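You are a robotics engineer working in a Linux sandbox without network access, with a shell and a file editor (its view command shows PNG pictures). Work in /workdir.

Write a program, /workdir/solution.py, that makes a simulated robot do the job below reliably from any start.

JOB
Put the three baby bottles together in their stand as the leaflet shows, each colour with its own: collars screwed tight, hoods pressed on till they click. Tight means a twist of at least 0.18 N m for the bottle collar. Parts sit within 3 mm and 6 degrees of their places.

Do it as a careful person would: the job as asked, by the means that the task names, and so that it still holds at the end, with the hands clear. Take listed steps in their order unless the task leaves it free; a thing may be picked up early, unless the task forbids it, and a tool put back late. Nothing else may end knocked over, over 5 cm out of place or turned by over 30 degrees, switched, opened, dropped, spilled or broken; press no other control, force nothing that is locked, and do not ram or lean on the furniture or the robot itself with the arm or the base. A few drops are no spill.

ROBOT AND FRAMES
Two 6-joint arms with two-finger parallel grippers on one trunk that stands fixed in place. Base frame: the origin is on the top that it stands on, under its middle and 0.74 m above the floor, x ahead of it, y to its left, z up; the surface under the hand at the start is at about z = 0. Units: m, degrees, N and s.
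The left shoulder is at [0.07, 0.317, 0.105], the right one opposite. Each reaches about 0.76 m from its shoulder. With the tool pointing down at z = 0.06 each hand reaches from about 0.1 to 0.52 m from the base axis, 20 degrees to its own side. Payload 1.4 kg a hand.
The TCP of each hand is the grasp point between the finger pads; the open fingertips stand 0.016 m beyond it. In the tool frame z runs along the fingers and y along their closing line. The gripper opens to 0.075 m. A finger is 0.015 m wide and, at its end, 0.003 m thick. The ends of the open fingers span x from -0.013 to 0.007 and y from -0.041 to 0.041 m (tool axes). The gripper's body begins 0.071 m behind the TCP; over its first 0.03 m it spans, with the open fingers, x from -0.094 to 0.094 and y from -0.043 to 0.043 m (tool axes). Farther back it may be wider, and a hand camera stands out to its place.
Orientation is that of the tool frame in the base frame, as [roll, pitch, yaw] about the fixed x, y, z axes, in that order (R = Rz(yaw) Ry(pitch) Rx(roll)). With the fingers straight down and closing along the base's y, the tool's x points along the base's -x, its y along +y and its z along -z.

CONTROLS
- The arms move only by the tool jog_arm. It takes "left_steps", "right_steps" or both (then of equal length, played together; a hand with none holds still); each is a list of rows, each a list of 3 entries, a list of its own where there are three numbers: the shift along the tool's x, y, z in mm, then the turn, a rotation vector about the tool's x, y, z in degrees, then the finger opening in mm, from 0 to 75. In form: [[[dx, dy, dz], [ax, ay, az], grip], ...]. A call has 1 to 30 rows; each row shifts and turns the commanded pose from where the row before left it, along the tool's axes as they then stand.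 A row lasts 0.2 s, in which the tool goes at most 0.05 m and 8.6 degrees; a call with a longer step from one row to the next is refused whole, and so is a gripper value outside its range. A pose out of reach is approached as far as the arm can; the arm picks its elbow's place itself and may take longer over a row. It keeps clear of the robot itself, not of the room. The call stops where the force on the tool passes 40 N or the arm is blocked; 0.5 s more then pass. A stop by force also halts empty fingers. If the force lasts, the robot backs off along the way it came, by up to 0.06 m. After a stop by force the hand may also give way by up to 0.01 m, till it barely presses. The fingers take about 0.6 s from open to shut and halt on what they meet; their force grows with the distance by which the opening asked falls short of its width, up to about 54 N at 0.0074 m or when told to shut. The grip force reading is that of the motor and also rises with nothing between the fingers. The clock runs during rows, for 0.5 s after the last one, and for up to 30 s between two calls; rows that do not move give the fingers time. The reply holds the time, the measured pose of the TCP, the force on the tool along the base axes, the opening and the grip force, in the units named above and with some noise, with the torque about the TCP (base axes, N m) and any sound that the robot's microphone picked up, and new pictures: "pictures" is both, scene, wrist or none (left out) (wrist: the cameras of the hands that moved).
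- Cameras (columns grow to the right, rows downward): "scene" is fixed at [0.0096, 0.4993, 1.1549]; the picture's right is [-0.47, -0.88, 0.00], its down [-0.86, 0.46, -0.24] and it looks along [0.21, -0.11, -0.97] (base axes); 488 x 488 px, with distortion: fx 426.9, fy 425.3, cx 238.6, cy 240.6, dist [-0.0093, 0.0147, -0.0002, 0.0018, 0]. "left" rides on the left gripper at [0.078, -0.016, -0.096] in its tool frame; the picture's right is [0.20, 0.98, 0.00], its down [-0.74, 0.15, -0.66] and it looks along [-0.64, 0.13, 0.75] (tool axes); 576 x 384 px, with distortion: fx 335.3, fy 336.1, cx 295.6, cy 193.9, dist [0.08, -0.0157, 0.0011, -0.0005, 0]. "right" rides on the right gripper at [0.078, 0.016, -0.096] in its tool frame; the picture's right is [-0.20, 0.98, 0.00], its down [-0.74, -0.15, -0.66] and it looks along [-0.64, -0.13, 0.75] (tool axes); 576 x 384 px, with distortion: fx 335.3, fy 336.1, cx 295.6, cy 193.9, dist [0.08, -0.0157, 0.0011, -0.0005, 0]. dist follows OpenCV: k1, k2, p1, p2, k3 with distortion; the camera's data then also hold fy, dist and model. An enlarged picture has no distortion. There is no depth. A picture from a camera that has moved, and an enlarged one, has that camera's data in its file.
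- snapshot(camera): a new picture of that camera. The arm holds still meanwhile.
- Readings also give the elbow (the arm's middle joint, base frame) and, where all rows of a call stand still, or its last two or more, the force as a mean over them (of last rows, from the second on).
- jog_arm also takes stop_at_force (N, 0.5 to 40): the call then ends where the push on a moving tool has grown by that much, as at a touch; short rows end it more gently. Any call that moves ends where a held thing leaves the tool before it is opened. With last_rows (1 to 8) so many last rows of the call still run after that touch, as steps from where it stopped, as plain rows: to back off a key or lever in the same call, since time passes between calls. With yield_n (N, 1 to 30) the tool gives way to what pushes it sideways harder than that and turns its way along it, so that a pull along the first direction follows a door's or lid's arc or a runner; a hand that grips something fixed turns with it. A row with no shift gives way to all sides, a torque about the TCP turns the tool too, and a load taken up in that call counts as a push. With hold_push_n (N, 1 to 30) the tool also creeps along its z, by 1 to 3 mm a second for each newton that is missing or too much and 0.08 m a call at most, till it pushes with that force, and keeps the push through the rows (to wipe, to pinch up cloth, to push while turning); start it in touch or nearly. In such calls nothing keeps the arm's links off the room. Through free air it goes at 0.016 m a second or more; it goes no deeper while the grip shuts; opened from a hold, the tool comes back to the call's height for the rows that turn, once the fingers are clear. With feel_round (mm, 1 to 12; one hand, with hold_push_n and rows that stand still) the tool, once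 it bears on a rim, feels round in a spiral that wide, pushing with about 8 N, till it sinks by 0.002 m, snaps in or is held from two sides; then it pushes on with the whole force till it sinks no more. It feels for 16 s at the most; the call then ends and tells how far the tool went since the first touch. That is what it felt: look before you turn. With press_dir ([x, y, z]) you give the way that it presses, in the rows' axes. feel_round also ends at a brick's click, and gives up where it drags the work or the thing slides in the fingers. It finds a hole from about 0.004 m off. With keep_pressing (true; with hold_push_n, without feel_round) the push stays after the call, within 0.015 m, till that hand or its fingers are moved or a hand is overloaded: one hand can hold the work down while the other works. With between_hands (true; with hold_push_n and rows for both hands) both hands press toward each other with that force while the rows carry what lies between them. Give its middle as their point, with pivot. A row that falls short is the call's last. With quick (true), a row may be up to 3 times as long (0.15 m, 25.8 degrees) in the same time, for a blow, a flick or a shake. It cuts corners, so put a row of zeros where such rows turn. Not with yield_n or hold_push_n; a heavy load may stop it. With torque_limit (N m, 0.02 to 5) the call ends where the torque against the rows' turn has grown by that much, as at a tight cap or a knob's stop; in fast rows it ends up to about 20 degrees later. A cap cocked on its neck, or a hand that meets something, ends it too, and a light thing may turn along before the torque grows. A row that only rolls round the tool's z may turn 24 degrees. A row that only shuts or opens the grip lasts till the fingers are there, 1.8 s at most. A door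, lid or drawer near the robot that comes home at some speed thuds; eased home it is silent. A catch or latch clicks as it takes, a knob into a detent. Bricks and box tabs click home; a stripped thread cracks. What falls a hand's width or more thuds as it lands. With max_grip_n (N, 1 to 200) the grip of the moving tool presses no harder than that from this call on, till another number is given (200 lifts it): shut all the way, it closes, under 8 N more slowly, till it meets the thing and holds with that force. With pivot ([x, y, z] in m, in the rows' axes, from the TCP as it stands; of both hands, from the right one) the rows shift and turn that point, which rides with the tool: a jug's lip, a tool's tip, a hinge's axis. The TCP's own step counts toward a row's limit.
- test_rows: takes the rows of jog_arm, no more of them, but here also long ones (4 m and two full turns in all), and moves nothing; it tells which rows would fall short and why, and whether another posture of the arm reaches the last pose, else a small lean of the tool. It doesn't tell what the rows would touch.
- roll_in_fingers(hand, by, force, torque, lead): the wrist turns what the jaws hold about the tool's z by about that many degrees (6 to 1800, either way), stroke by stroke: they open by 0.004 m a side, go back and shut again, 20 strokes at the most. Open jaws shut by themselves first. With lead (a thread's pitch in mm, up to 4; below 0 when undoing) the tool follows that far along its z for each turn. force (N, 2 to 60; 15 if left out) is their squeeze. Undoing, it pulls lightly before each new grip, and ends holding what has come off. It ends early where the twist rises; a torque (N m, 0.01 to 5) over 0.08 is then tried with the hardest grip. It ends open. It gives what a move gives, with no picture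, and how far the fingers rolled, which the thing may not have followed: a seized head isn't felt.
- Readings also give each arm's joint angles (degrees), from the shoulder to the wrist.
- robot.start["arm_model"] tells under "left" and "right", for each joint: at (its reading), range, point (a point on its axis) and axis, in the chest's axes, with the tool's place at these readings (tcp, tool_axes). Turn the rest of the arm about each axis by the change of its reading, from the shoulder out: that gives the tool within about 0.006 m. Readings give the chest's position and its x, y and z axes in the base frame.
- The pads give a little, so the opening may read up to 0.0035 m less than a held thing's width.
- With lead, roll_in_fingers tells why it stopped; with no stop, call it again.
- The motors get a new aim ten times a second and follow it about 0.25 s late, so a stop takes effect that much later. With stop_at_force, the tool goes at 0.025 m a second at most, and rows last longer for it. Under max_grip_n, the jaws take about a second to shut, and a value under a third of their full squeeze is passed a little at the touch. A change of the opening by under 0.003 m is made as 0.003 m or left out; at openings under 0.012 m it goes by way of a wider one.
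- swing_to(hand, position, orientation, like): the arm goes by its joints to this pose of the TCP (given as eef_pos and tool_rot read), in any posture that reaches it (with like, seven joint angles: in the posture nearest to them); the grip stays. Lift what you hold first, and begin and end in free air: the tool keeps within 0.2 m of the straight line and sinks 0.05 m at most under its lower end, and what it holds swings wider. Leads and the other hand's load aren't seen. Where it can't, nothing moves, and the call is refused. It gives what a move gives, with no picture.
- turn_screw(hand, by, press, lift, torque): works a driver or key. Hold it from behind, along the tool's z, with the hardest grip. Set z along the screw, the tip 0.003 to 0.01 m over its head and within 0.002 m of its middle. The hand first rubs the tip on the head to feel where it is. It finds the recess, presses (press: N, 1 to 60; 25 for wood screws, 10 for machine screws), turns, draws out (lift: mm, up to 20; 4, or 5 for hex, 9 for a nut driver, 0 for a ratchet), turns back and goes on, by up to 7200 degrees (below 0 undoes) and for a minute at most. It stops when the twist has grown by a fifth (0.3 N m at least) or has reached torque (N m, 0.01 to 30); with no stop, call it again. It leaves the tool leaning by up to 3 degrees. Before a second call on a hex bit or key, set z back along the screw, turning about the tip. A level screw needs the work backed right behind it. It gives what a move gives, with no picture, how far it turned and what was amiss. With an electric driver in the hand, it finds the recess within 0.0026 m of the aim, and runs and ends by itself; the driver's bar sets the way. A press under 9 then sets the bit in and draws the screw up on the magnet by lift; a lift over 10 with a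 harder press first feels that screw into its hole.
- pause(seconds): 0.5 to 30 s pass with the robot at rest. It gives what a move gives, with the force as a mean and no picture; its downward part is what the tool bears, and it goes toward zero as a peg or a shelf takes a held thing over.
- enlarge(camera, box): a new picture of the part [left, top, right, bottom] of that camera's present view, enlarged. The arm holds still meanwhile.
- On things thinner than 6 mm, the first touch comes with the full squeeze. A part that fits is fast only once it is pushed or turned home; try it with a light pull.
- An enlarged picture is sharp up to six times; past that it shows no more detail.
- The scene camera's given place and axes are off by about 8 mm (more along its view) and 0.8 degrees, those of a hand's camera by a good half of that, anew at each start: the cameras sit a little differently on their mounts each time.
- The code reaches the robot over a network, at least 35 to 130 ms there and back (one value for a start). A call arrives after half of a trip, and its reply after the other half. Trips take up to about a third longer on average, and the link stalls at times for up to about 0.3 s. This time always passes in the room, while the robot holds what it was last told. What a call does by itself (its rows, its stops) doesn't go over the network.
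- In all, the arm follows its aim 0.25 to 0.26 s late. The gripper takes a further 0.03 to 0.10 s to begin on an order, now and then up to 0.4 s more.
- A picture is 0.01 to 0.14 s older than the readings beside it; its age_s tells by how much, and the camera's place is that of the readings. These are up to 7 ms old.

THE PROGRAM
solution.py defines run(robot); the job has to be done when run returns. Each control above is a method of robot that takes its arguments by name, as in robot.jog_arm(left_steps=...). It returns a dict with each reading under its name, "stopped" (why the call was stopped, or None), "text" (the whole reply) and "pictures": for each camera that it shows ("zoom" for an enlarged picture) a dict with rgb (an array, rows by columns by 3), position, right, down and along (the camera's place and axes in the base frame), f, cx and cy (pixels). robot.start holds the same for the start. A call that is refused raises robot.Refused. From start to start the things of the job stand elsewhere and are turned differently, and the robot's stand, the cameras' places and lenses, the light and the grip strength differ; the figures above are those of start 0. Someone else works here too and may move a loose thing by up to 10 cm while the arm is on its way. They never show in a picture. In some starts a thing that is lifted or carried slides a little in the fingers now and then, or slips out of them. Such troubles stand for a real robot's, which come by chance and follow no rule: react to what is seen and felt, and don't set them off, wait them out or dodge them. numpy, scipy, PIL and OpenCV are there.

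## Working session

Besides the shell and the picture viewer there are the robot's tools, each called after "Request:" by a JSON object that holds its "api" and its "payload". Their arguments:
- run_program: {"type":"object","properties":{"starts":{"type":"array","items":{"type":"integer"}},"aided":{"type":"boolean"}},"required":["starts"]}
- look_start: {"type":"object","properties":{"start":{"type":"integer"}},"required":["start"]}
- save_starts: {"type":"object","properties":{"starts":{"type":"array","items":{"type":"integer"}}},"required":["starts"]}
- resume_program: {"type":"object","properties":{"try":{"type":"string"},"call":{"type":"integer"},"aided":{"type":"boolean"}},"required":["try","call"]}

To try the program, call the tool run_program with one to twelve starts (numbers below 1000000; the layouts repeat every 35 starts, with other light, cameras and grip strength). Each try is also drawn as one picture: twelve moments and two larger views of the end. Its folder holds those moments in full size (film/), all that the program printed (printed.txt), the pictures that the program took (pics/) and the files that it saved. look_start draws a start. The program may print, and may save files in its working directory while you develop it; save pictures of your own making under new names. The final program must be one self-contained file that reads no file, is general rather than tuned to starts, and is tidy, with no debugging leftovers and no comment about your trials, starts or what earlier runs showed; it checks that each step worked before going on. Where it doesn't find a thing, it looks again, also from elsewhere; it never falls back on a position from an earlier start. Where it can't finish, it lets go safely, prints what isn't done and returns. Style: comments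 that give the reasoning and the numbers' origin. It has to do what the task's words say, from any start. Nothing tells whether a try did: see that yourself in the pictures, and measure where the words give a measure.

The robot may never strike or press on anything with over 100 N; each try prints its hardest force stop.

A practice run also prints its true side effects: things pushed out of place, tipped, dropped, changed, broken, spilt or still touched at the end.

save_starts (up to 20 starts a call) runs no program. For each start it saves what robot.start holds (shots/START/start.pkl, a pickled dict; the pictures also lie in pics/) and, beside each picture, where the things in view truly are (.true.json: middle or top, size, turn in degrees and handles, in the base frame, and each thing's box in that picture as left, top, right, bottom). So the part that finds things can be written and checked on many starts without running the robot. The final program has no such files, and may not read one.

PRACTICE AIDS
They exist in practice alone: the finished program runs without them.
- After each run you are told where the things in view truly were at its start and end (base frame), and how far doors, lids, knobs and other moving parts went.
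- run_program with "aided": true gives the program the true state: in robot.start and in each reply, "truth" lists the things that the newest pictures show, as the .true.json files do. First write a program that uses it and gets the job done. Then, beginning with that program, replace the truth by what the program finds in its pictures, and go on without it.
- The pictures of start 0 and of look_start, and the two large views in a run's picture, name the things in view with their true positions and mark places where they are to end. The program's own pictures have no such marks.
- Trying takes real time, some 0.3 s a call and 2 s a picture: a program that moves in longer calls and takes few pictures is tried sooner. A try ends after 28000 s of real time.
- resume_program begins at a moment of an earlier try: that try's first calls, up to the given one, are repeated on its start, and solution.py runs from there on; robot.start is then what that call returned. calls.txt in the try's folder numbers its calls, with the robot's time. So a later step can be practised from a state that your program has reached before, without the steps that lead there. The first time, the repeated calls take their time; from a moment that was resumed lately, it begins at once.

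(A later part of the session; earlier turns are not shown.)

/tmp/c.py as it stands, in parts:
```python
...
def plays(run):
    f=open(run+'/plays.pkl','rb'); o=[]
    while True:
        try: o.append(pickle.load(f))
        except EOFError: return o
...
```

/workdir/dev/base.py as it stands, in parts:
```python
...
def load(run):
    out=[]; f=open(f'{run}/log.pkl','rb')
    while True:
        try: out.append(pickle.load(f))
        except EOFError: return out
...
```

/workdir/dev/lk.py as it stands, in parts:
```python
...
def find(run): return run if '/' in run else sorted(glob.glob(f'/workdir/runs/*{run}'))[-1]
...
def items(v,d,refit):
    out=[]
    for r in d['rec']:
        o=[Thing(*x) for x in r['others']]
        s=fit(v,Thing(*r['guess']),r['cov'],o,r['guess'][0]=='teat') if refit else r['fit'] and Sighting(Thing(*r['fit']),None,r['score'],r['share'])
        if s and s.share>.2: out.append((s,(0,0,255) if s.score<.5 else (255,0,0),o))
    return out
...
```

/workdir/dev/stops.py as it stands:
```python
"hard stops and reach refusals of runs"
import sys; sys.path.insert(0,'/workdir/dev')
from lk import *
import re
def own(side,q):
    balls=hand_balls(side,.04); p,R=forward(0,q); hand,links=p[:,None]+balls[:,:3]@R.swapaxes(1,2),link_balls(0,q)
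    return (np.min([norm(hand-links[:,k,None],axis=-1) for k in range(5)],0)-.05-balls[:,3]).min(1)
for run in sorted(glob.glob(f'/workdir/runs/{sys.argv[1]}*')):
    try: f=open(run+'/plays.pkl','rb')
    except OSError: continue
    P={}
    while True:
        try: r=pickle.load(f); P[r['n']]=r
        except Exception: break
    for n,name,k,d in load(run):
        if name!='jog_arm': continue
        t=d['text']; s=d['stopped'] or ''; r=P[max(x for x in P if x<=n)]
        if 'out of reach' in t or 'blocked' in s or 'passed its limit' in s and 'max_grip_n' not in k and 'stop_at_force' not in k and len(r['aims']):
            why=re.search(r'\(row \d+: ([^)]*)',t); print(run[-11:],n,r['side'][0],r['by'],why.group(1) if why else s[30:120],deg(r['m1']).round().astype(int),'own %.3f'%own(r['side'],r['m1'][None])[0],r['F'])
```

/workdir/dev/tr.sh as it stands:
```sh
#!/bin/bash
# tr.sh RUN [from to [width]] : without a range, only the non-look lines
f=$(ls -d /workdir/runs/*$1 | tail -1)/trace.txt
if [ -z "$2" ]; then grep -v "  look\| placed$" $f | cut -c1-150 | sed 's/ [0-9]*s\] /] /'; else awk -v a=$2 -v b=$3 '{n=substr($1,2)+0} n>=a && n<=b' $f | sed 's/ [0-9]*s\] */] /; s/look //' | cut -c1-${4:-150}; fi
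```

```bash
cd /workdir && sed -n 215,540p src/60_job.py
```

```text
        self.watch(arm)

    def watch(self, arm, stack=()):
        """Look at the held part, which may have slid in the fingers, and at the stack below it. All
        pictures show the part alike and share their errors, so each starts from the grip as taken."""
        part = arm.load
        for shift, tilt in ((.0015, 4), (.006, 12)):
            if not self.holds(arm, arm.gripped):
                raise Trouble(f"the {part} has slipped")
            self.world.renew(part, arm.gripped, np.array([shift, .0007, shift]), rad(tilt), arm)
            shown = self.look(arm)
            if shown.get(part) != 0:
                break
        if tilt > 4 and (shown.get(part) or 0) > .7:
            arm.gripped = copy(part)
        if stack and shown.get(part) == 0:
            raise Trouble(f"the {part} does not lie in the fingers as it did")
        if stack and stack[-1].credit < 0 and not shown.get(stack[-1]):
            raise Trouble(f"the {stack[-1]} is no longer where it was")

    def release(self, arm, place, axis):
        """The held part is expected to come to rest like this."""
        part, arm.load = arm.load, None
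        self.world.renew(part, Thing(part.kind, part.colour, place, axis), .003, rad(6))
        part.credit, part.best, part.sense = 1.9 * SURE, 0, .15

    def let_go(self, arm, place, axis, rise):
        self.release(arm, place, axis)
        arm.set_grip(width_of(arm.gripped) + SPARE)
        self.lift(arm, rise)

    def set_down(self, arm, stack):
        part = arm.load
        worth, place, axis, R = self.relay(arm, part, part, self.relays(part, stack))
        if worth <= 0:
            raise Trouble(f"no place to put the {part} down")
        self.hover(arm, *tool_for(part, place, axis, R), LIFT)
        self.watch(arm)
        p, R = tool_for(part, place, axis, R)
        p[2] = max(p[2], lowest_finger(R, arm.opening + SPARE) + .002)
        arm.settle(p + .012 * UP, R, .0015, 3)
        self.lower(arm, p - .0015 * UP, R, .004, 6)
        down = part.carried(*arm.pose())
        if axis[2] < .9:
            self.world.dropped.add((part.colour, part.kind))
        if axis[2] > .5:
            down.place[2], down.axis = down.lowest()[2], UP
        self.let_go(arm, down.place, down.axis, LIFT + .02)
        self.look(arm)

    def put(self, arm, stack, R):
        """Lower the held part into its seat, steering by pictures that show both."""
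        part, how = arm.load, HANDLING[arm.load.kind]

        def pose(rise):
            return tool_for(part, seat_of(stack, part.kind) + rise * UP, UP, R)

        def line_up(rise, within):
            for _ in range(4):
                self.watch(arm, stack)
                held = part.carried(*arm.pose())
                off = held.place - seat_of(stack, part.kind) - rise * UP
                if norm(off[:2]) < within and abs(off[2]) < .003 and angle_between(held.axis, UP) < rad(2):
                    break
                arm.settle(*pose(rise), .8 * within, 3)

        self.hover(arm, *pose(0), how.clear)
        line_up(how.clear, .0025)
        for _ in range(3):
            arm.settle(*pose(how.entry + .004), .0015, 2)
            line_up(how.entry + .004, .001 if part.kind in ("collar", "hood", "teat") else .0014)
            short = self.lower(arm, *pose(how.drop), .004, 8) + min(how.drop, 0)
            if short < .004:
                return self.let_go(arm, seat_of(stack, part.kind), UP, max(how.clear, LIFT) + .015)
            self.world.shake(stack[1:] or stack, np.array([.001, .001, 0]) * (len(stack) > 1))
            self.lift(arm, how.entry + .006 - short)
        raise Trouble(f"the {part} does not go in")

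    def sits(self, part, stack):
        """Whether the part is upright on the stack's axis at the height of its seat."""
        # A hood rests a little high till it is pressed.
        height, sunk = HANDLING[part.kind].seat + .002 * (part.kind == "hood"), .004 if part.kind == "hood" else .003
        if len(stack) > 1:
            self.world.shake(stack[1:], np.array([.0008, .0008, 0]))
        for attempt in range(4):
            shown = self.inspect(part) if attempt or not self.busy else self.look(self.busy)
            if part not in self.world.things:
                return False
            if shown.get(part) == 0 and attempt:
                self.world.shake([part], .003, rad(8))
            elif shown.get(part):
                off = part.middle() - base_of(stack, part.kind).at(height + MIDDLE[part.kind])
                # The task allows 3 mm and 6 degrees; a single look has to show it well within that.
                misfit = max(norm(off[:2]) / .003, abs(off[2]) / sunk, angle_between(part.axis, UP) / rad(6))
                if misfit < (.65 if attempt == 0 else 1):
                    return True
                if attempt > 1:
                    break
        return False

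    def add_part(self, stack):
        """Take the stack's next part one stage on: to its seat, or to where it can be gripped better."""
        kind = PARTS[len(stack) - 1]
        colour = {"vent": "blue", "teat": "beige"}.get(kind, stack[0].colour)
        attempts = self.attempts[stack[0].colour, len(stack)]

        def on_top():
            return next((t for t in self.best(colour, kind) if norm(t.place - seat_of(stack, kind)) < .035), None)

        def accept(part):
            if not part or not self.sits(part, stack):
                return False
            self.world.tie(part, base_of(stack, kind), HANDLING[kind].seat,
                           [.001, .001, .003 if kind in ("collar", "hood") else .0004], rad(.7))
            part.seated = True
            stack.append(part)
            print(f"{part} placed")
            return True

        carried_over = self.busy and self.busy.load
        if not carried_over:
            if accept(on_top()):
                return
            part = on_top() or self.find(colour, kind, attempts)
            arm, grip, R = self.choose_grip(part, stack)
            self.pick(arm, part, grip, R)
        arm, part = self.busy, self.busy.load
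        score, R = self.seating(arm, part, stack)
        # After trouble with a part in the hand, a new grip is tried every other time.
        if part.kind != kind or score < FEASIBLE or carried_over and attempts % 2 == 0:
            return self.set_down(arm, stack)
        arm.heard = ""
        self.put(arm, stack, R)
        if kind == "hood" and "snap" in arm.heard:
            self.fast.add(part)
        if not accept(part):
            raise Trouble(f"the {part} does not sit in its place")

    # -------------------------------------------------------------------------- screwing and pressing

    def screw(self, stack):
        """Turn the collar on in strokes. The bottle spins freely in its ring and is held only by the
        friction under its foot, about 0.02 N m for each newton of push: so the push is the clutch."""
        bottle, collar = stack[1], stack[-1]
        arm, grip, (start, way_in, end) = self.choose_stroke(stack)

        def poses(a, b):
            R = about(2, np.linspace(a, b, int(abs(b - a) / rad(7)) + 2)[1:]) @ swing(grip.axis, UP)
            return collar.place - R @ grip.place, R

        def pose(a):
            return [x[-1] for x in poses(a, a)]

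        def swing_round(a, b):
            arm.expect(arm.play(arm.motors_for(inverse(arm.foot(), *poses(a, b))), rest=1))

        arm.grip = OPEN
        self.hover(arm, *pose(way_in), LIFT, .01)
        self.look(arm)
        arm.expect(arm.slide(*pose(way_in), .012))
        azimuth, turned, since_down, stops = way_in, 0, 0, 0
        while True:
            swing_round(azimuth, start)
            azimuth = start
            self.world.shake([collar], np.array([0, 0, .001]))
            self.world.shake(stack[1:], np.array([.0005, .0005, 0]))
            self.look(arm)
            # The collar comes down by 7 mm in all. One that jams high up is cocked on its thread.
            high = collar.place[2] - bottle.place[2] - TIGHT
            down = high < .0025
            since_down *= down
            if down and stops >= 2 or since_down > rad(900) or turned > rad(2200) or stops >= 5:
                break
            arm.settle(*pose(start), .0012, 2)
            arm.set_grip(0, 32)
            if not self.holds(arm, grip):
                raise Trouble(f"the grip on the {collar} failed")
            p, R = poses(start, end)
            p[:, 2] = arm.pose()[0][2] - np.linspace(0, PITCH * (start - end) / (2 * np.pi), len(p))
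            q = np.array([arm.posture(), *inverse(arm.foot(), p, R)])
            pushing = arm.motors_for(q) + arm.yielding(q, PADS, 18 if since_down < rad(450) else 25)
            arm.play([(arm.aim + pushing[0]) / 2, pushing[0]], rest=1)
            through = arm.play(pushing[1:], rest=1, torque_limit=.25)
            stroke = max(-turn_of(arm.pose()[1] @ pose(start)[1].T)[2], 0)
            azimuth, turned, since_down = start - stroke, turned + stroke, since_down + stroke
            stops = stops + 1 if "torque" in arm.halt else 0
            if through:
                arm.play([arm.motors_for(q[-1])], rest=0)
            arm.set_grip(OPEN)
        swing_round(azimuth, way_in)
        self.lift(arm, LIFT + .015)
        if not (down and stops >= 2):
            raise Trouble(f"the {collar} does not get tight")
        self.fast.add(collar)
        print(f"{collar} tight")

    def press(self, stack):
        """Press the hood on with shut fingertips, so that no hard grip has to carry the push."""
        hood, tip, choices = stack[-1], np.array([.005, 0, .016]), []
        for arm in self.arms:
            for lean in range(15, 50, 5):
                grip = grip_on(hood, lean, .0466, tip)
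                score, R = ease(arm, self.room(arm, stack), grip, hood.place[None], UP[None], .015, 0)
                choices.append((score.max() - lean / 200 + .2 * (arm is self.busy), arm, grip, R[0, score.argmax()]))
        _, arm, grip, R = max(choices, key=lambda choice: choice[0])
        self.hover(arm, *tool_for(grip, hood.place, UP, R), .015, .01)
        self.look(arm)
        arm.set_grip(0, 10)
        p, R = tool_for(grip, hood.place, UP, R)
        arm.settle(p + .004 * UP, R, .001, 3)
        arm.heard = ""
        arm.slide(p - .001 * UP, R, .004)
        for force in (7, 13, 19, 25, 30, 34):       # push fits take 5 to about 25 N
            q = inverse(arm.foot(), np.r_[p[:2], arm.pose()[0][2]], R)
            through = arm.play([arm.motors_for(q) + arm.yielding(q, tip, force)], rest=3)
            if "snap" in arm.heard or not through:
                break
        arm.play([arm.motors_for(q)], rest=0)
        if "snap" in arm.heard:
            self.fast.add(hood)
        self.lift(arm, .025)
        arm.set_grip(OPEN)
        self.world.shake([hood], np.array([.0005, .0005, .002]))
        if hood not in self.fast:
            raise Trouble(f"the {hood} did not click")
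        print(f"{hood} clicked")

    # -------------------------------------------------------------------------- the whole

    def recover(self, trouble):
        """After any trouble: note a lost part, open an empty hand and get it out of the thick."""
        print(f"trouble: {trouble}")
        for arm in self.arms:
            arm.shunned += [] if arm.goal is None else [arm.goal]
            arm.goal = None
        arm = self.busy
        if not arm:
            return
        arm.play([arm.motors])
        if arm.load and not self.holds(arm, arm.gripped):
            part = arm.load
            self.world.dropped.add((part.colour, part.kind))
            seat = seat_of(self.stacks[self.serving], part.kind)
            if norm((part.carried(*arm.pose()).place - seat)[:2]) < .015:
                self.release(arm, seat, UP)         # it may have fallen into its place
            else:
                self.world.lose(part)
                arm.load = None
        if not arm.load and arm.grip <= PINCH:
            arm.set_grip(min(arm.opening + SPARE, OPEN))
        if self.room(arm).gap_at(arm.foot(), arm.posture()[None], arm.balls()) < .02:
            with suppress(Trouble):
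                self.lift(arm, LIFT)

    def stage(self, stack):
        """From 1 for the bare ring to 6; a half less while the collar or the hood is loose."""
        return len(stack) - .5 * (stack[-1].kind in ("collar", "hood") and stack[-1] not in self.fast)

    def open_steps(self):
        """The stage, the attempts so far and the colour of each stack that can still be worked on."""
        steps = []
        for colour, stack in self.stacks.items():
            top = stack[-1]
            if top.credit < 0 and top.kind not in ("ring", "collar") and top not in self.fast:
                stack.pop()                         # missed in several pictures: it is checked anew
                top.seated, top.credit = False, 1.9 * SURE
            stage = self.stage(stack)
            if stage < 6 and self.attempts[colour, stage] < ATTEMPTS:
                steps.append((stage, self.attempts[colour, stage], colour))
        return steps

    def assemble(self):
        """Do each of the leaflet's steps for all three bottles before the next."""
        while True:
            steps = self.open_steps()
            if self.busy and self.busy.load:        # the part in the hand comes first
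                steps = [step for step in steps if step[2] == self.serving]
                if not steps:
                    self.empty_hand()
                    continue
            if not steps:
                return
            stage, _, self.serving = min(steps)
            try:
                {4.5: self.screw, 5.5: self.press}.get(stage, self.add_part)(self.stacks[self.serving])
            except Trouble as trouble:
                self.recover(trouble)
            self.attempts[self.serving, stage] += 1
            for arm in self.arms:
                arm.goal = None

    def empty_hand(self):
        """Put down a part that can't be fitted; as a last resort, on whatever is below it."""
        arm = self.busy
        for _ in range(3):
            try:
                if arm.load:
                    self.set_down(arm, self.stacks[self.serving])
            except Trouble as trouble:
                self.recover(trouble)
        if arm.load:
            p, R = arm.pose()
            with suppress(Trouble):
                self.lower(arm, p - arm.load.carried(p, R).lowest()[2] * UP, R, .01, 6)
            down = arm.load.carried(*arm.pose())
            with suppress(Trouble):
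                self.let_go(arm, down.place, down.axis, LIFT)

    def report(self):
        for colour in COLOURS:
            stage = self.stage(self.stacks[colour]) if self.stacks else 1
            step = {4.5: "tightening the collar", 5.5: "pressing the hood on"}.get(stage)
            print(f"{colour} bottle done" if stage == 6 else
                  f"not done: the {colour} bottle, from {step or 'fitting the ' + PARTS[int(stage) - 1]} on")


def run(robot):
    job = Job(robot)
    try:
        job.survey()
        job.assemble()
    except Trouble as trouble:
        job.recover(trouble)
    with suppress(Trouble):
        job.park()
    job.report()
```

```bash
cd /workdir && cat src/30_world.py
```

```text
# ------------------------------------------------------------------------------ what is where

CELL = .003
SURE = 1.2                                          # credit that no single picture can give


class World:
    """One Kalman filter over both arms' faults and all things' places and axes. Each sighting thus
    both finds a thing and calibrates the arm, and the newest one counts most where the hand now is."""

    def __init__(self, arms):
        self.arms, self.things = arms, []
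        self.covariance = block_diag(fault_covariance(), fault_covariance())
        self.looked_from = {arm: arm.motors for arm in arms}
        self.last_seen = {}                         # where each sort of part last went missing
        self.leaflet = 1, 0, 0                      # x of its foot, least and most y; once they are known
        self.dropped = set()                        # the sorts that may lie any way up

    def rows(self, member):
        size = len(FAULT_SPREAD)
        if member in self.arms:
            return size * self.arms.index(member) + np.arange(size)
        return 2 * size + 6 * self.things.index(member) + np.arange(6)

    def add(self, thing, shift, tilt):
        self.things.append(thing)
        self.covariance = block_diag(self.covariance, thing.spread(shift, tilt))

    def remove(self, thing):
        for axis in (0, 1):
            self.covariance = np.delete(self.covariance, self.rows(thing), axis)
        self.things.remove(thing)

    def lose(self, thing):
        if thing.rested or thing.holder:
            place = thing.holder.pose()[0] if thing.holder else thing.place
            self.last_seen.setdefault((thing.colour, thing.kind), []).append(place)
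        self.remove(thing)

    def renew(self, thing, pose, shift, tilt, holder=None):
        """Start a thing afresh at the pose of another."""
        self.remove(thing)
        thing.place, thing.axis, thing.dent, thing.holder = pose.place, pose.axis, pose.dent, holder
        self.add(thing, shift, tilt)

    def shake(self, things, shift, tilt=0.):
        """These things may have been moved a little, all as one."""
        rows = np.concatenate([self.rows(thing) for thing in things])
        self.covariance[np.ix_(rows, rows)] += np.tile(things[0].spread(shift, tilt), (len(things),) * 2)

    def joined(self, rates):
        whole = np.zeros((len(next(iter(rates.values()))), len(self.covariance)))
        for member, rate in rates.items():
            whole[:, self.rows(member)] = rate
        return whole

    def learn(self, rates, misfit, noise, limit=np.inf):
        """Take in a measurement that misses its forecast by `misfit` and changes with the members at
        these rates. One that is off by many times the spread counts less; beyond `limit`, not at all."""
        rates = self.joined(rates)
        shared = self.covariance @ rates.T
        spread = rates @ shared + noise
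        surprise = misfit @ np.linalg.solve(spread, misfit)
        if surprise > limit:
            return False
        gain = np.linalg.solve(spread * max(1, surprise / (6 + 2 * len(misfit))), shared.T).T
        self.covariance = self.covariance - gain @ shared.T
        self.covariance = (self.covariance + self.covariance.T) / 2
        change = gain @ misfit
        for arm in self.arms:
            arm.faults = arm.faults + change[self.rows(arm)]
        for thing in self.things:
            thing.nudge(change[self.rows(thing)])
        return True

    def learn_mount(self, views):
        """Where the fingers show tells how the camera sits on the hand."""
        arm, misfit, mount = views[0].arm, mount_misfit(views), slice(MOUNT_SHIFT.start, MOUNT_TURN.stop)
        spread, x = FAULT_SPREAD[mount], np.zeros(6)

        def residuals(x):
            return np.r_[misfit(np.r_[np.zeros(mount.start), x * spread, 0, 0, 0]) / 2, x]

        def rates(x):
            return np.array([residuals(x + e) - residuals(x - e) for e in .02 * np.eye(6)]).T / .04

        for softness in (10, 3, .7):
            best = least_squares(residuals, x, rates, loss="cauchy", f_scale=softness)
            x = best.x
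        arm.faults[mount], rows = x * spread, self.rows(arm)[mount]
        self.covariance[np.ix_(rows, rows)] = np.linalg.inv(best.jac.T @ best.jac + np.eye(6)) * np.outer(spread, spread)

    def rest(self, thing):
        """A loose thing touches the table or a board; a ring stands level on its plate."""
        thing.rested = True
        if thing.kind == "ring":
            self.learn({thing: np.eye(6)[2:5]}, np.r_[BOARD, 0, 0] - thing.state()[2:5], np.diag([.0003, .002, .002]) ** 2, 60)
            return
        r, h, z = thing.lowest()
        rate = np.r_[UP, -r * unit(thing.axis[:2]), h]
        self.learn({thing: rate[None]}, np.array([BOARD / 2 - z]), np.array([[.004 ** 2]]), 16)

    def tie(self, thing, base, height, shift, tilt):
        """The thing sits on the other's axis at this height, within a shift and a tilt."""
        rate = np.eye(6) + height * np.eye(6, k=3)
        self.learn({thing: np.eye(6), base: -rate}, rate @ base.state() - thing.state(),
                   np.diag(np.r_[shift, tilt, tilt, 1] ** 2))

    def forecast(self, view, thing):
        """The thing in the camera's frame, and how that changes with the arm's faults and its own state."""
        arm, small = view.arm, 1e-5
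        faults = arm.faults + np.r_[[0 * arm.faults], small * np.eye(len(arm.faults))]
        p, R = arm.camera(faults) if thing.holder else view.pose(faults)
        states = np.c_[apply(R.swapaxes(1, 2), thing.place - p), thing.axis @ R]
        return thing.within(p[0], R[0]), {arm: (states[1:] - states[0]).T / small, thing: block_diag(R[0].T, R[0].T)}

    def take_in(self, view, thing, sighting, limit):
        guess, rates = self.forecast(view, thing)
        return self.learn(rates, sighting.thing.state() - guess.state(), sighting.covariance, limit)

    def in_view(self, view):
        """The things in front of the camera, each in the camera's frame."""
        pose, camera = view.pose(), view.arm.camera()
        seen = {t: t.within(*camera if t.holder else pose) for t in self.things if t.holder in (None, view.arm)}
        return {t: s for t, s in seen.items() if .03 < s.middle()[2] and norm(s.middle()) < .6
                and (abs(s.middle()[:2]) - .03 < s.middle()[2] * view.centre / view.f).all()}

    def drift(self, view):
        """What was learnt of the wander fades over some 30 degrees of the joints' way."""
        arm, rows = view.arm, self.rows(view.arm)[WANDER]
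        kept = np.exp(-norm(view.motors - self.looked_from[arm]) / rad(30) - .01)
        self.looked_from[arm], arm.faults[WANDER] = view.motors, kept * arm.faults[WANDER]
        self.covariance[rows] *= kept
        self.covariance[:, rows] *= kept
        self.covariance[rows, rows] += (1 - kept ** 2) * FAULT_SPREAD[WANDER] ** 2

    def two_faced(self, thing):
        """Whether it may be the other way round. The band of a lying bottle is the same both ways, and so
        nearly is the outline of a fallen collar or hood; only printed lines and inner edges tell."""
        fallen = thing.kind in ("collar", "hood") and (thing.colour, thing.kind) in self.dropped
        return not (thing.holder or thing.seated) and (fallen or thing.kind == "bottle" and thing.axis[2] < .5)

    def track(self, view, thing):
        """Follow a known thing into a view: its score, 0 if it is missing, None if it is hidden."""
        guess, rates = self.forecast(view, thing)
        rates = self.joined(rates)
        others = [seen for t, seen in self.in_view(view).items() if t is not thing]
        sighting = fit(view, guess, rates @ self.covariance @ rates.T, others, thing.kind == "teat" or bool(thing.holder))
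        if not sighting or sighting.share < .25:
            return None
        if sighting.score < GOOD or not self.take_in(view, thing, sighting, 60):
            if sighting.share < (.6 if sighting.score > .15 else .4):
                return None
            thing.credit -= SURE * sighting.share * ramp(-norm(guess.middle()), -.6, -.35)
            return 0
        # Seen from near by, true parts match by 0.8 or more, and other things by 0.67 at the most.
        thing.best = max(thing.best, sighting.score * min(sighting.share + .2, 1))
        proven = thing.best > .72 or thing.credit > SURE or thing.seated
        thing.credit = min(thing.credit + sighting.score * sighting.share, 1.9 * SURE if proven else SURE)
        if self.two_faced(thing):
            twin = fit(view, sighting.thing.reversed(), sighting.covariance * 1e-6, others)
            thing.sense += (sighting.score - twin.score) * sighting.share if twin else 0
            if thing.sense < 0:
                thing.sense *= -1
                self.renew(thing, thing.reversed(), .003, rad(4))
        return sighting.score

    def missing(self):
        """The sorts of part of which not all are known for sure."""
        sure = [(t.colour, t.kind) for t in self.things if t.credit > SURE or t.seated or t.holder]
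        return {(colour, kind) for colour in KINDS for kind in KINDS[colour]
                if sure.count((colour, kind)) < (3 if kind in ("vent", "teat") else 1)}

    def study(self, view, covered=()):
        """Bring everything up to date from a view; returns what `track` said of each thing."""
        self.drift(view)
        # The plainest things come first, so that the faint ones are sought in a narrow place.
        order = sorted(self.in_view(view), key=lambda t: (not t.holder, t.kind in ("bottle", "teat"), -t.credit))
        shown = {thing: self.track(view, thing) for thing in order if thing not in covered}
        # A loose thing that fits poorly may be of another kind, or tilted: it is sought anew.
        poor = [t for t, score in shown.items() if score is not None and not (t.seated or t.holder)
                and score < .8 and t.best < .9]
        wanted = self.missing() | {(t.colour, kind) for t in poor for kind in KINDS[t.colour]}
        known = [seen for t, seen in self.in_view(view).items() if t not in poor and shown.get(t) != 0 or t.seated or t.holder]
        for sighting in discover(view, known, wanted, self.dropped):
            thing = sighting.thing.carried(*view.pose())
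            rivals = [t for t in self.things if not t.holder and t.colour == thing.colour
                      and norm(t.middle() - thing.middle()) < .028]
            if all(not t.seated and (shown.get(t) == 0 or sighting.score > max(shown.get(t) or 0, t.best - .05) + .06)
                   for t in rivals):
                for rival in rivals:
                    self.remove(rival)
                self.add(thing, .1, 1)
                self.take_in(view, thing, sighting, np.inf)
                thing.credit = thing.best = sighting.score * sighting.share
        self.weed()
        return shown

    def weed(self):
        """Forget what was missed too often, and the leaflet's drawings: those seem to lie in or behind it."""
        foot, y_low, y_high = self.leaflet
        for thing in [t for t in self.things if not (t.seated or t.holder)]:
            x, y, z = thing.middle()
            if x > foot + .17 or x - z * np.tan(rad(30)) > foot + .004 and y_low + .015 < y < y_high - .015:
                self.remove(thing)
            elif thing.credit < .1:
                self.lose(thing)
            elif thing.credit > SURE and not thing.rested:
                self.rest(thing)


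class Table:
    """What the pictures show of the top itself, averaged over all views on a grid of 3 mm: where it
    is bare wood, how deep its tint is, and where it is black at the height of the pegs' holes."""

    def __init__(self):
        self.cells = np.stack(np.meshgrid(np.arange(0, .7, CELL), np.arange(-.9, .92, CELL), indexing="ij"), -1)
        self.sums, self.counts = np.zeros((2, 3) + self.cells.shape[:2], np.float32)

    def add(self, view):
        p, R = view.pose()
        grey = view.image.mean(2)
        wood = (abs(view.cold) < .07) & (abs(view.deep) < .2)
        around = cv2.medianBlur(grey.astype(np.uint8), 25)
        hole = ramp(1 - grey / (around + 5.), .45, .65) * (blur(wood, 6) < .5)
        for layer, (z, image) in enumerate(((0, wood), (0, np.clip(view.deep, -.25, .1)), (PEG_TOP, hole))):
            points = (self.cells - p[:2]) @ R[:2] + (z - p[2]) * R[2]
            pixels = view.pixel(points)
            usable = sample(np.float32(~view.fingers), pixels) * (norm(points, axis=-1) < .5)
            self.sums[layer] += usable * sample(np.float32(image), pixels)
            self.counts[layer] += usable

    def mean(self, layer):
        return self.sums[layer] / (self.counts[layer] + .5)

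    def spots(self, radius):
        """Places 3 cm apart with bare wood all round."""
        clearing = CELL * cv2.distanceTransform(np.uint8(self.mean(0) > .5), cv2.DIST_L2, 0)
        return self.cells[::10, ::10][clearing[::10, ::10] > radius]

    def leaflet(self, middle):
        """The leaflet's foot, 0.42 m long and roughly behind the stand, is a step from the wood's tint
        to the paper's. Returns its x and its least and most y, with room for its being askew."""
        x, y = np.moveaxis(self.cells, -1, 0)
        deep = blur(self.mean(1), 1)
        step = np.clip(np.roll(deep, 4, 0) - np.roll(deep, -4, 0), 0, .15)
        best = np.argmax(cv2.blur(step, (round(.42 / CELL), 3)) * (x > .42) * (x < .62) * (abs(y - middle) < .11))
        return x.flat[best] - .008, y.flat[best] - .222, y.flat[best] + .222

    def pegs(self, things, leaflet):
        """The row of three black spots that is not made of collars, print or the robot's screws."""
        black = np.minimum(blur(self.mean(2), 1), .3)
        x, y = np.moveaxis(self.cells, -1, 0)
        black[(x < .12) | (x > leaflet[0] - .03) & (y > leaflet[1]) & (y < leaflet[2]) | (y < leaflet[1])] = 0
        for thing in things:
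            if thing.kind == "collar":
                black[norm(self.cells - thing.place[:2], axis=-1) < .045] = 0
        rows = []
        for step in PEG_PITCH * about(2, rad(np.arange(0, 180, 1.5)))[:, :2, 0]:
            shift = np.round(step / CELL).astype(int)
            total = black + np.roll(black, shift, (0, 1)) + np.roll(black, -shift, (0, 1))
            rows.append((total.max(), self.cells.reshape(-1, 2)[total.argmax()] + np.outer([-1, 0, 1], step)))
        return max(rows, key=lambda row: row[0])[1]
```

```bash
cd /workdir && dev/tr.sh 028_start18 245 335 170 | head -90; python3 dev/stops.py 028
```

```text
[247] l  set_down gr95/6 pr95/3 bv90/10 e(-1.2,-0.5,0.4) t78/78 bt93/10 gb88/5
[249] l  inspect<find bv88/10 bt94/5 bt91/10
[249] grip blue vent [0.43 0.25 0.02] axis [-0.02 -0.99  0.1 ] left lean 75 h 75 q [-19.  30.  93.  61.  -9.  72.] 0.2s
[251] l  check<pick yr94/5 bv92/8! e(4.4,-0.6,-1.7) t84/85 bt93/10
[251] trouble: the blue vent is no longer where it was
[254] l  inspect<find bv94/10 e(4.3,-0.6,-1.7) t84/85 bt91/3 bt94/8
[254] grip blue vent [0.43 0.25 0.02] axis [-0.03 -0.99  0.1 ] left lean 75 h 75 q [-19.  29.  93.  61.  -9.  72.] 0.2s
[256] l  check<pick yr94/5 bv93/7! e(4.3,-0.6,-1.7) t84/85 bt92/10
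[256] trouble: the blue vent is no longer where it was
[259] l  inspect<find bv93/10 e(4.2,-0.6,-1.6) t84/85 bt89/9
[259] grip blue vent [0.43 0.25 0.02] axis [-0.03 -0.99  0.1 ] left lean 75 h 75 q [-19.  29.  93.  61.  -9.  73.] 0.2s
[261] l  check<pick yr95/5 bv94/8! e(4.2,-0.6,-1.6) t84/85 bt90/10
[261] trouble: the blue vent is no longer where it was
[264] l  inspect<find gr95/6 pr94/6 yc95/8 gc95/10 bv97/4 bv94/10 bv79/7 e(4.2,-0.4,-1.7) t84/85 bt92/8 gb79/10 pb76/10
[264] grip blue vent [0.21 0.18 0.02] axis [-0.98  0.    0.22] left lean 55 h 75 q [-78. -23. 153.  54. -24. 105.] 0.3s
[266] l  check<pick bv89/10 e(-1.0,-0.6,1.5) t77/78
[268] trouble: the left arm was out of reach
[272] l  inspect<find bv88/10 bt98/3 bt84/10
[272] grip blue vent [0.43 0.25 0.02] axis [-0.03 -0.99  0.1 ] left lean 75 h 75 q [-19.  29.  93.  60.  -9.  73.] 0.3s
[274] l  check<pick yr93/5 bv94/8! e(4.0,-0.4,-1.8) t84/85 bt92/10
[274] trouble: the blue vent is no longer where it was
[277] l  inspect<find bv90/10 e(4.0,-0.4,-1.8) t84/85 bt94/10 bt91/10
[277] grip blue vent [0.43 0.25 0.02] axis [-0.03 -0.99  0.1 ] left lean 75 h 75 q [-19.  29.  93.  60.  -9.  73.] 0.2s
[279] l  check<pick yr92/6 bv93/7! e(4.0,-0.4,-1.8) t84/85 bt91/10
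[279] trouble: the blue vent is no longer where it was
[282] l  inspect<find gr94/6 yc98/5 yr90/6 pc100/3 bv78/10 e(3.9,-0.4,-1.9) t84/85 bt91/9 yb84/10 gb79/9 pb92/6 e(-1.1,-0.1,0.8) t1/0
[282] grip blue vent [0.43 0.25 0.02] axis [-0.03 -0.99  0.1 ] left lean 75 h 75 q [-19.  29.  93.  60.  -9.  73.] 0.2s
[284] l  check<pick yr94/5 bv94/8! e(3.9,-0.4,-1.9) t85/85 bt93/10
[284] trouble: the blue vent is no longer where it was
[287] l  inspect<find gr93/3 bv87/4 bv84/10 bv83/3 e(3.8,-0.2,-1.9) t85/85 bt92/10 bt85/9 yb74/4 e(-1.5,-0.9,-1.2) t1/0 gb79/8 pb80/10
[287] grip blue vent [0.21 0.18 0.02] axis [-0.97 -0.    0.22] right lean 70 h 75 q [ 82.  34.  88.  39.   5. -93.] 0.3s
[291] r  check<pick bv81/7 e(-1.0,-0.4,1.5) t77/78 bt84/10
[294] r  check<pick bv74/9 e(-1.0,-0.4,1.5) t77/78 bt93/3
[299] r  watch<pick bv*93/7 e(-0.3,-0.6,0.8) t78/78 bt83/10
[299] put blue vent lean 71 open 0.035 q [ 61. -24. 152. -19.  -1.  -3.]
[301] r  watch<line_up bv*93/8 e(2.0,0.4,-0.1) t3/4
[303] r  watch<line_up bv*92/8 e(0.8,0.0,0.3) t0/2 bv82/3
[305] r  watch<line_up bv*84/3 e(1.2,-0.6,0.2) t0/1 yb88/4 gb99/5 pb94/5 e(-1.0,-0.3,0.6) t1/0
[307] r  watch<line_up bv*84/3 e(1.0,-0.4,0.6) t0/1 yb94/4 gb98/5 pb96/5 e(-0.9,-0.3,0.6) t1/0
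[308] let_go off [-0.43  1.05  5.8 ] F [-0.4  0.7  2.6] 
[311] r  sits<accept 
[313] r  inspect<sits gr86/3 pr82/6 yc91/6 bv97/6 bv87/7 e(-0.4,0.0,-0.1) t1/0 bv89/10 bt95/10 bt88/10 yb61/6 gb72/10 pb66/10 e(-1.2,0.1,0.6) t1/0
[313] sits True [ 0.12  0.05 -0.69] tilt 0.6
[313] blue vent placed
[316] l  inspect<find yr70/6 bv80/10 bv97/3 bt93/10 yb70/10
[316] grip blue vent [0.43 0.25 0.02] axis [-0.03 -0.99  0.09] left lean 75 h 75 q [-19.  29.  93.  60.  -9.  73.] 0.2s
[318] l  check<pick yr94/5 bv92/7! e(3.5,-0.2,-1.8) t85/85 bt92/10
[318] trouble: the blue vent is no longer where it was
[321] l  inspect<find bv93/10 e(3.3,-0.2,-1.8) t85/85 bt82/3 bt91/7
[321] grip blue vent [0.43 0.25 0.02] axis [-0.03 -0.99  0.1 ] left lean 75 h 75 q [-19.  29.  93.  60.  -9.  73.] 0.3s
[323] l  check<pick yr92/5 bv93/8! e(3.3,-0.2,-1.7) t85/85 bt93/10
[323] trouble: the blue vent is no longer where it was
[326] l  inspect<find bv94/9 e(3.2,-0.2,-1.7) t85/85 bt86/8
[326] grip blue vent [0.43 0.25 0.02] axis [-0.03 -0.99  0.09] left lean 75 h 75 q [-19.  29.  93.  60.  -9.  73.] 0.3s
[328] l  check<pick yr93/5 bv93/8! e(3.2,-0.2,-1.7) t85/85 bt93/10
[328] trouble: the blue vent is no longer where it was
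[331] l  inspect<find bv86/10 e(3.1,-0.3,-1.7) t85/85 bt87/10
[331] grip blue vent [0.43 0.25 0.02] axis [-0.04 -0.99  0.1 ] left lean 75 h 75 q [-19.  29.  93.  60.  -9.  73.] 0.2s
[333] l  check<pick yr95/5 bv93/8 e(3.0,-0.3,-1.7) t85/85 bt92/10
028_start13 330 r follow the arm would meet the other arm; short by 0.008 m and 4.0 degrees [80 45 30 49 -3  7] own 0.246 [0.7 2.  0.6]
028_start17 723 r slide the arm would meet the robot's body; short by 0.006 m and 0.0 degrees [-55 -35 148  62 -50 -85] own 0.017 [ 0.1 -0.2  0.1]
028_start18 268 l slide the arm would meet the robot's body; short by 0.005 m and 0.0 degrees [-77 -25 150  58 -22 103] own 0.016 [-1.9 -0.8  2. ]
028_start19 183 l slide the arm would meet the robot's body; short by 0.005 m and 0.0 degrees [-83 -21 141  59  -3  51] own 0.031 [-0.3  0.7  1.1]
028_start20 254 l slide the arm would meet the robot's body; short by 0.011 m and 0.0 degrees [-83 -30 153  51 -33 108] own 0.022 [-3.  -0.7 12.1]
028_start22 252 l slide the arm would meet the robot's body; short by 0.004 m and 0.0 degrees [-78 -24 148  61 -26  78] own 0.023 [-0.7 -0.7  0.9]
028_start22 262 l slide the arm would meet the robot's body; short by 0.006 m and 0.0 degrees [-68 -16 146  59 -16  92] own 0.035 [-1.2 -0.2  1. ]
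028_start22 700 l set_grip the arm can't take that pose from this posture; short by 0.0 m and 3.0 degrees [  1 -14 120  34  39  38] own 0.151 [ 0.1 -0.1  0.7]
```

```bash
cd /workdir && cat dev/lk.py | head -40; cat > /tmp/hs.py <<'E'
import sys; sys.path.insert(0,'/workdir/dev')
from lk import *
for run in sorted(glob.glob(f'/workdir/runs/{sys.argv[1]}*')):
    f=open(run+'/plays.pkl','rb'); P={}
    while True:
        try: r=pickle.load(f); P[r['n']]=r
        except Exception: break
    for n,name,k,d in load(run):
        if name!='jog_arm': continue
        s=d['stopped'] or ''
        if s and "row's line" not in s and 'torque' not in s:
            r=P[max(x for x in P if x<=n)]
            print(run[-11:],n,r['by'],s[:200],r['F'],{a:b for a,b in k.items() if 'steps' not in a})
E
python3 /tmp/hs.py 028
```

```text
"show looks of a run: lk.py RUN n1 n2 ... [-r refit] [-z zoom] [-c x0,y0,x1,y1]"
import sys,glob; sys.path.insert(0,'/workdir/dev')
from sv import *
def looks(run):
    out={}; f=open(run+'/looks.pkl','rb')
    while True:
        try: d=pickle.load(f); out[d['n']]=d
        except EOFError: return out
def find(run): return run if '/' in run else sorted(glob.glob(f'/workdir/runs/*{run}'))[-1]
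class FA:
    foot=Arm.foot; camera=Arm.camera
def view_of(L,d):
    a=FA(); a.__dict__.update({k:d[k] for k in 'side faults mount wood motors slack opening'.split()})
    return View(a,getpic(L[d['n']][3],d['side'])).developed()
def items(v,d,refit):
    out=[]
    for r in d['rec']:
        o=[Thing(*x) for x in r['others']]
        s=fit(v,Thing(*r['guess']),r['cov'],o,r['guess'][0]=='teat') if refit else r['fit'] and Sighting(Thing(*r['fit']),None,r['score'],r['share'])
        if s and s.share>.2: out.append((s,(0,0,255) if s.score<.5 else (255,0,0),o))
    return out
if __name__=='__main__':
    a=sys.argv[1:]; opt=lambda k,d: (a.pop(a.index(k)+1),a.remove(k))[0] if k in a else d
    z=int(opt('-z',1)); c=opt('-c',None); cols=int(opt('-n',2)); refit='-r' in a and not a.remove('-r'); raw='-p' in a and not a.remove('-p')
    run=find(a[0]); L=load(run); K=looks(run); ims=[]
    for n in map(int,a[1:]):
        n=max(k for k in K if k<=n); d=K[n]; v=view_of(L,d)
        for it in [items(v,d,refit)]+[[]]*raw:
            im=draw(v,it,z)
            if c: x0,y0,x1,y1=[z*int(x) for x in c.split(',')]; im=im[y0:y1,x0:x1].copy()
            else: im=im[:345*z]
            cv2.putText(im,str(n),(4,16),0,.6,(255,255,255),2); ims.append(im)
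    cols=min(cols,len(ims)); ims+=[0*ims[0]]*(-len(ims)%cols)
    cv2.imwrite('/workdir/v/a.png',np.vstack([np.hstack(ims[i:i+cols]) for i in range(0,len(ims),cols)]))
028_start11 277 set_grip stopped in row 2 (left hand): the held thing left the tool; the commanded pose is now the measured one [-1.2  0.   3. ] {'max_grip_n': 12}
028_start11 278 set_grip stopped in row 1 (left hand): the held thing left the tool; the commanded pose is now the measured one [0.4 0.1 0.7] {}
028_start11 314 set_grip stopped in row 2 (right hand): the held thing left the tool; the commanded pose is now the measured one [-0.3 -0.8  1. ] {'max_grip_n': 12}
028_start11 340 set_grip stopped in row 1 (left hand): the held thing left the tool; the commanded pose is now the measured one [-0.5 -0.2 -0.2] {}
028_start11 341 set_grip stopped in row 1 (left hand): the held thing left the tool; the commanded pose is now the measured one [0.  0.  1.5] {}
028_start15 306 set_grip stopped in row 2 (left hand): the held thing left the tool; the commanded pose is now the measured one [-0.6  0.3  0.7] {'max_grip_n': 12}
028_start17 333 set_grip stopped in row 1 (left hand): the held thing left the tool; the commanded pose is now the measured one [-1.2  0.1  3. ] {}
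028_start18 130 slide stopped in row 6 (left hand): the held thing left the tool; the commanded pose is now the measured one [-1.2 -0.6 -0.8] {}
028_start18 363 set_grip stopped in row 1 (left hand): the held thing left the tool; the commanded pose is now the measured one [ 1.6 -0.6  0.2] {}
028_start18 385 set_grip stopped in row 1 (left hand): the held thing left the tool; the commanded pose is now the measured one [-0.7 -0.9  2.9] {}
028_start19 325 set_grip stopped in row 2 (left hand): the held thing left the tool; the commanded pose is now the measured one [-0.1  0.6  1.3] {'max_grip_n': 12}
028_start20 317 set_grip stopped in row 2 (left hand): the held thing left the tool; the commanded pose is now the measured one [-0.4  0.9  1.5] {'max_grip_n': 12}
028_start22 321 set_grip stopped in row 1 (left hand): the held thing left the tool; the commanded pose is now the measured one [-0.5 -0.3  0. ] {}
028_start22 343 set_grip stopped in row 2 (left hand): the held thing left the tool; the commanded pose is now the measured one [-0.4 -0.5  0.1] {'max_grip_n': 12}
028_start24 283 set_grip stopped in row 1 (left hand): the held thing left the tool; the commanded pose is now the measured one [2.  0.2 2.7] {}
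028_start24 309 set_grip stopped in row 1 (left hand): the held thing left the tool; the commanded pose is now the measured one [0.1 0.6 0.9] {}
028_start24 343 set_grip stopped in row 2 (left hand): the force on the tool passed its limit at 48 N (the readings are from after the stop); the commanded pose is now the measured one [-1.9 -1.7  1.4] {'max_grip_n': 12}
028_start24 345 set_grip stopped in row 1 (left hand): the held thing left the tool; the commanded pose is now the measured one [-0.9 -1.  -0.6] {}
028_start25 347 set_grip stopped in row 2 (left hand): the held thing left the tool; the commanded pose is now the measured one [0.4 0.1 3.9] {'max_grip_n': 12}
028_start25 372 set_grip stopped in row 1 (left hand): the held thing left the tool; the commanded pose is now the measured one [-0.4  0.4 -0.7] {}
028_start25 395 set_grip stopped in row 2 (left hand): the force on the tool passed its limit at 40 N (the readings are from after the stop); the commanded pose is now the measured one [2.1 2.5 1.9] {'max_grip_n': 12}
028_start25 756 follow stopped in row 7 (right hand): the held thing left the tool; the commanded pose is now the measured one [ 0.6  0.  -0.3] {}
028_start27 359 set_grip stopped in row 2 (right hand): the held thing left the tool; the commanded pose is now the measured one [ 0.9 -1.7  2.2] {'max_grip_n': 12}
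```

```bash
cd /workdir && dev/tr.sh 028_start24 328 348 170; dev/tr.sh 028_start25 380 400 170; cat > /tmp/c1.py <<'E'
import sys; sys.path.insert(0,'/workdir/dev')
from lk import *
run=find(sys.argv[1])
for n,name,k,d in load(run):
    if int(sys.argv[2])<=n<=int(sys.argv[3]) and name=='jog_arm':
        s='left' if 'left_steps' in k else 'right'
        print(n,len(k[s+'_steps']),k[s+'_steps'][-1][2],{a:b for a,b in k.items() if 'steps' not in a},d[s+'_eef_pos'],d[s+'_tool_rot'],d[s+'_opening'],d[s+'_gripper_force'],d[s+'_ft_force'],(d['stopped'] or '')[:70])
E
python3 /tmp/c1.py 028_start24 337 346;  python3 /tmp/c1.py 028_start25 390 398
```

```text
[330] l  check<pick gr93/4 pr91/5 yh95/5 bt71/8 e(-2.9,-2.7,1.7) t10/0 pb93/5 yb91/3
[333] l  check<pick pr93/3 bt91/10! +beige teat[0.21 0.36 0.02] -beige teat
[333] trouble: the beige teat is no longer where it was
[337] l  inspect<find bt88/10
[337] grip beige teat [0.21 0.36 0.02] axis [ 0.03 -0.01  1.  ] left lean 20 h 31 q [ 27. -26. 143.  54.  16.  59.] 0.2s
[339] l  check<pick gr90/6 yr87/3 gb93/10 bt94/8 bt92/7 e(-3.8,-0.3,1.3) t1/0
[342] l  check<pick gr88/7 gb98/5 bt91/10 e(-3.8,-0.3,1.5) t1/0
[348] l  watch<pick bt*89/7 e(-4.2,-0.3,2.3) t1/1 gr87/6 pr84/3 yr87/5 gb92/10 yb92/5 bt97/9
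[348] put beige teat lean 21 open 0.0101 q [-23.   6.  91.  62.   1.   0.]
[381] l  watch<line_up bt*93/7 e(0.6,-1.2,1.5) t1/2 gh93/7 ph94/10 pc77/8 yh89/10 bv89/3 e(-1.0,-1.6,0.1) t1/0 gc80/8 gb80/7 pb75/4 bt89/10
[383] l  watch<line_up bt*93/7 e(1.1,-1.3,1.3) t0/1 gh95/8 ph94/10 pc66/7 yh87/10 bv91/3 e(-1.0,-1.6,0.1) t1/0 gc81/8 gb80/7 pb80/5 bt89/10
[384] let_go off [ 0.56 -0.19  1.89] F [ 0.8 -2.7  2.7] 
[387] l  sits<accept yc80/8 gh93/9 ph93/10 yh88/10 gc82/8 bt88/9 bt91/6 e(0.3,-1.2,1.8) t1/0
[387] sits True [-0.93  0.93  1.04] tilt 1.3
[387] beige teat placed
[389] l  inspect<find pr90/6 yc95/3 ph77/5 bt83/10 pb77/10 bt87/10 e(0.8,-1.9,0.9) t1/0
[389] grip beige teat [0.01 0.12 0.02] axis [ 0.02 -0.    1.  ] left lean 35 h 31 q [-122.  -39.  152.   42.  -25.  -46.] 0.2s
[391] l  check<pick gr81/6 pr86/4 yr74/6 bv90/3 e(-1.7,-0.9,-3.1) t1/0 bt90/5 e(-3.4,-2.8,6.1) t1/0 gb84/10 yb81/10 bt89/3
[394] l  check<pick gr79/4 yr81/5 bt87/10 e(-3.4,-2.8,6.2) t1/0 gb76/4 yb87/10
[398] l  watch<pick bt*82/7 e(-3.7,-0.8,6.8) t1/0 gr77/6 pr85/6 yr75/6 bv88/3 e(-1.7,-0.9,-3.2) t1/0 gb80/10 pb78/5 yb82/10 bt89/10
[398] put beige teat lean 34 open 0.0102 q [-46.  23.  73.  50.   1.   0.]
[400] l  watch<line_up bt*89/7 e(-0.7,-0.5,-0.7) t1/2 gh94/10 bv95/5 e(-1.7,-0.9,-3.2) t1/0 bt98/4
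338 21 30.0 {} [0.2076, 0.3636, 0.1156] [-177.7, 17.9, 149.3] 0.0304 0.1 [-0.8, -0.8, 1.1] 
340 4 30.0 {} [0.2081, 0.3626, 0.0841] [-177.6, 18.2, 149.1] 0.0304 0.1 [1.3, 0.1, 0.2] 
341 6 30.0 {'stop_at_force': 12} [0.2101, 0.3631, 0.044] [-178.1, 18.7, 148.7] 0.0304 0.2 [0.3, 0.1, 0.8] 
343 2 9.5 {'max_grip_n': 12} [0.2088, 0.3591, 0.0454] [-176.8, 19.5, 149.0] 0.0095 5.5 [-1.9, -1.7, 1.4] stopped in row 2 (left hand): the force on the tool passed its limit a
344 1 9.5 {} [0.2085, 0.3596, 0.0455] [-176.9, 19.3, 149.1] 0.0121 0.1 [-0.1, -0.6, 0.7] 
345 1 9.5 {} [0.2085, 0.3591, 0.045] [-176.6, 19.1, 149.0] 0.0106 8.0 [-0.9, -1.0, -0.6] stopped in row 1 (left hand): the held thing left the tool; the comman
346 1 9.5 {} [0.2085, 0.3588, 0.0452] [-176.6, 19.2, 149.0] 0.0103 6.4 [-0.6, -0.4, 3.0] 
390 16 30.0 {} [-0.0041, 0.1229, 0.1162] [-173.5, 35.4, 113.5] 0.0306 0.1 [-0.1, -1.2, 0.8] 
392 4 30.0 {} [-0.0044, 0.1206, 0.0861] [-172.7, 36.4, 114.5] 0.0306 0.2 [0.5, 0.3, 1.3] 
393 6 30.0 {'stop_at_force': 12} [-0.0069, 0.1192, 0.0468] [-173.0, 36.2, 114.8] 0.0306 0.0 [-0.2, 0.3, 1.5] 
395 2 9.5 {'max_grip_n': 12} [-0.0064, 0.1177, 0.0477] [-172.6, 36.3, 115.4] 0.0108 9.2 [2.1, 2.5, 1.9] stopped in row 2 (left hand): the force on the tool passed its limit a
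396 1 9.5 {} [-0.0064, 0.1176, 0.0478] [-172.6, 36.3, 115.4] 0.0108 8.5 [0.8, 0.6, 1.0] 
397 7 9.5 {} [-0.0041, 0.1199, 0.1172] [-172.8, 36.4, 115.0] 0.0102 5.9 [0.9, 0.0, -2.0] 
```

```bash
cd /workdir && cat > /tmp/st.py <<'E'
import sys; sys.path.insert(0,'/workdir/dev')
from lk import *
run=find('028_start18'); L=load(run)
print(os.listdir(run)[:30])
for n,name,k,d in L[:12]:
    if 'truth' in d and d['truth']: print(n,[ (t.get('name'),) for t in d['truth']]); print(d['truth'][0]); break
E
python3 /tmp/st.py; ls runs | head -100 | tr '\n' ' '; du -sh runs; df -h . | tail -1; cat dev/mk.py
```

```text
['film', 'calls.txt', 'solution.py', 'plays.pkl', 'S.py', 'trace.txt', 'table.pkl', 'printed.txt', 'pics', 'looks.pkl', 'log.pkl', 'routes.pkl', 'film.png']
0 [('bottle stand',), ('baby bottle',), ('bottle vent',), ('bottle teat',), ('baby bottle',), ('bottle vent',), ('bottle teat',), ('baby bottle',), ('bottle vent',), ('bottle teat',), ('bottle collar',), ('teat hood',), ('bottle collar',), ('teat hood',), ('bottle collar',), ('teat hood',)]
{'name': 'bottle stand', 'centre': [0.332, 0.06, 0.016], 'size': [0.27, 0.09, 0.031], 'yaw': 25.0, 'tilt': 0, 'foot_top_z': [0.0, 0.031]}
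003_start0 004_start1 005_start1 006_start1 006_start2 006_start30 007_start1 008_start1 009_start1 010_start1 011_start1 012_start1 013_start1 014_start1 015_start1 016_start1 016_start106 016_start36 016_start71 017_start1015 017_start1016 017_start1017 017_start1018 017_start1019 017_start1020 017_start1021 017_start1022 017_start1023 017_start1024 017_start1025 017_start1026 018_start1 018_start2 019_start1 019_start2 019_start3 019_start5 020_start1 021_start5 022_start1 022_start12 022_start2 022_start5 023_start2 024_start5 025_start21 026_start13 026_start2 026_start21 026_start23 026_start3 026_start32 027_start10 027_start11 027_start13 027_start14 027_start15 027_start16 027_start35 027_start4 027_start6 027_start7 027_start8 027_start9 028_start11 028_start13 028_start15 028_start17 028_start18 028_start19 028_start20 028_start22 028_start24 028_start25 028_start26 028_start27 cache17.pkl st_a.pkl st_b.pkl st_c.pkl st_d.pkl st_e.pkl st_f.pkl st_g.pkl st_h.pkl st_i.pkl st_j.pkl st_k.pkl st_l.pkl st_m.pkl st_n.pkl st_o0.pkl st_o1.pkl st_o2.pkl st_o3.pkl st_p0.pkl st_p1.pkl st_p2.pkl st_p3.pkl st_q.pkl 6.6G	runs
/dev/vda        252G  8.2G   73G  11% /
import glob,sys,re
s=''.join(open(f).read() for f in sorted(glob.glob('/workdir/src/*.py')))
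open('/workdir/dev/S.py','w').write(s)
if sys.argv[1:2]==['dev']:
    for x in sys.argv[2:]: s+='\n'+open(f'/workdir/dev/exp/{x}.py').read()
    open('/workdir/solution.py','w').write("import os\nos.environ['OMP_NUM_THREADS']=os.environ['OPENBLAS_NUM_THREADS']='1'\nSOURCE=r'''"+s+"'''\n"+'''import sys,types; sys.path.insert(0,'/workdir/dev')
import wrap
def run(robot):
    open('S.py','w').write(SOURCE); S=types.ModuleType('S'); exec(compile(SOURCE,'S.py','exec'),S.__dict__); wrap.run(S,robot)
''')
if sys.argv[1:]==['final']: open('/workdir/solution.py','w').write(s)
```

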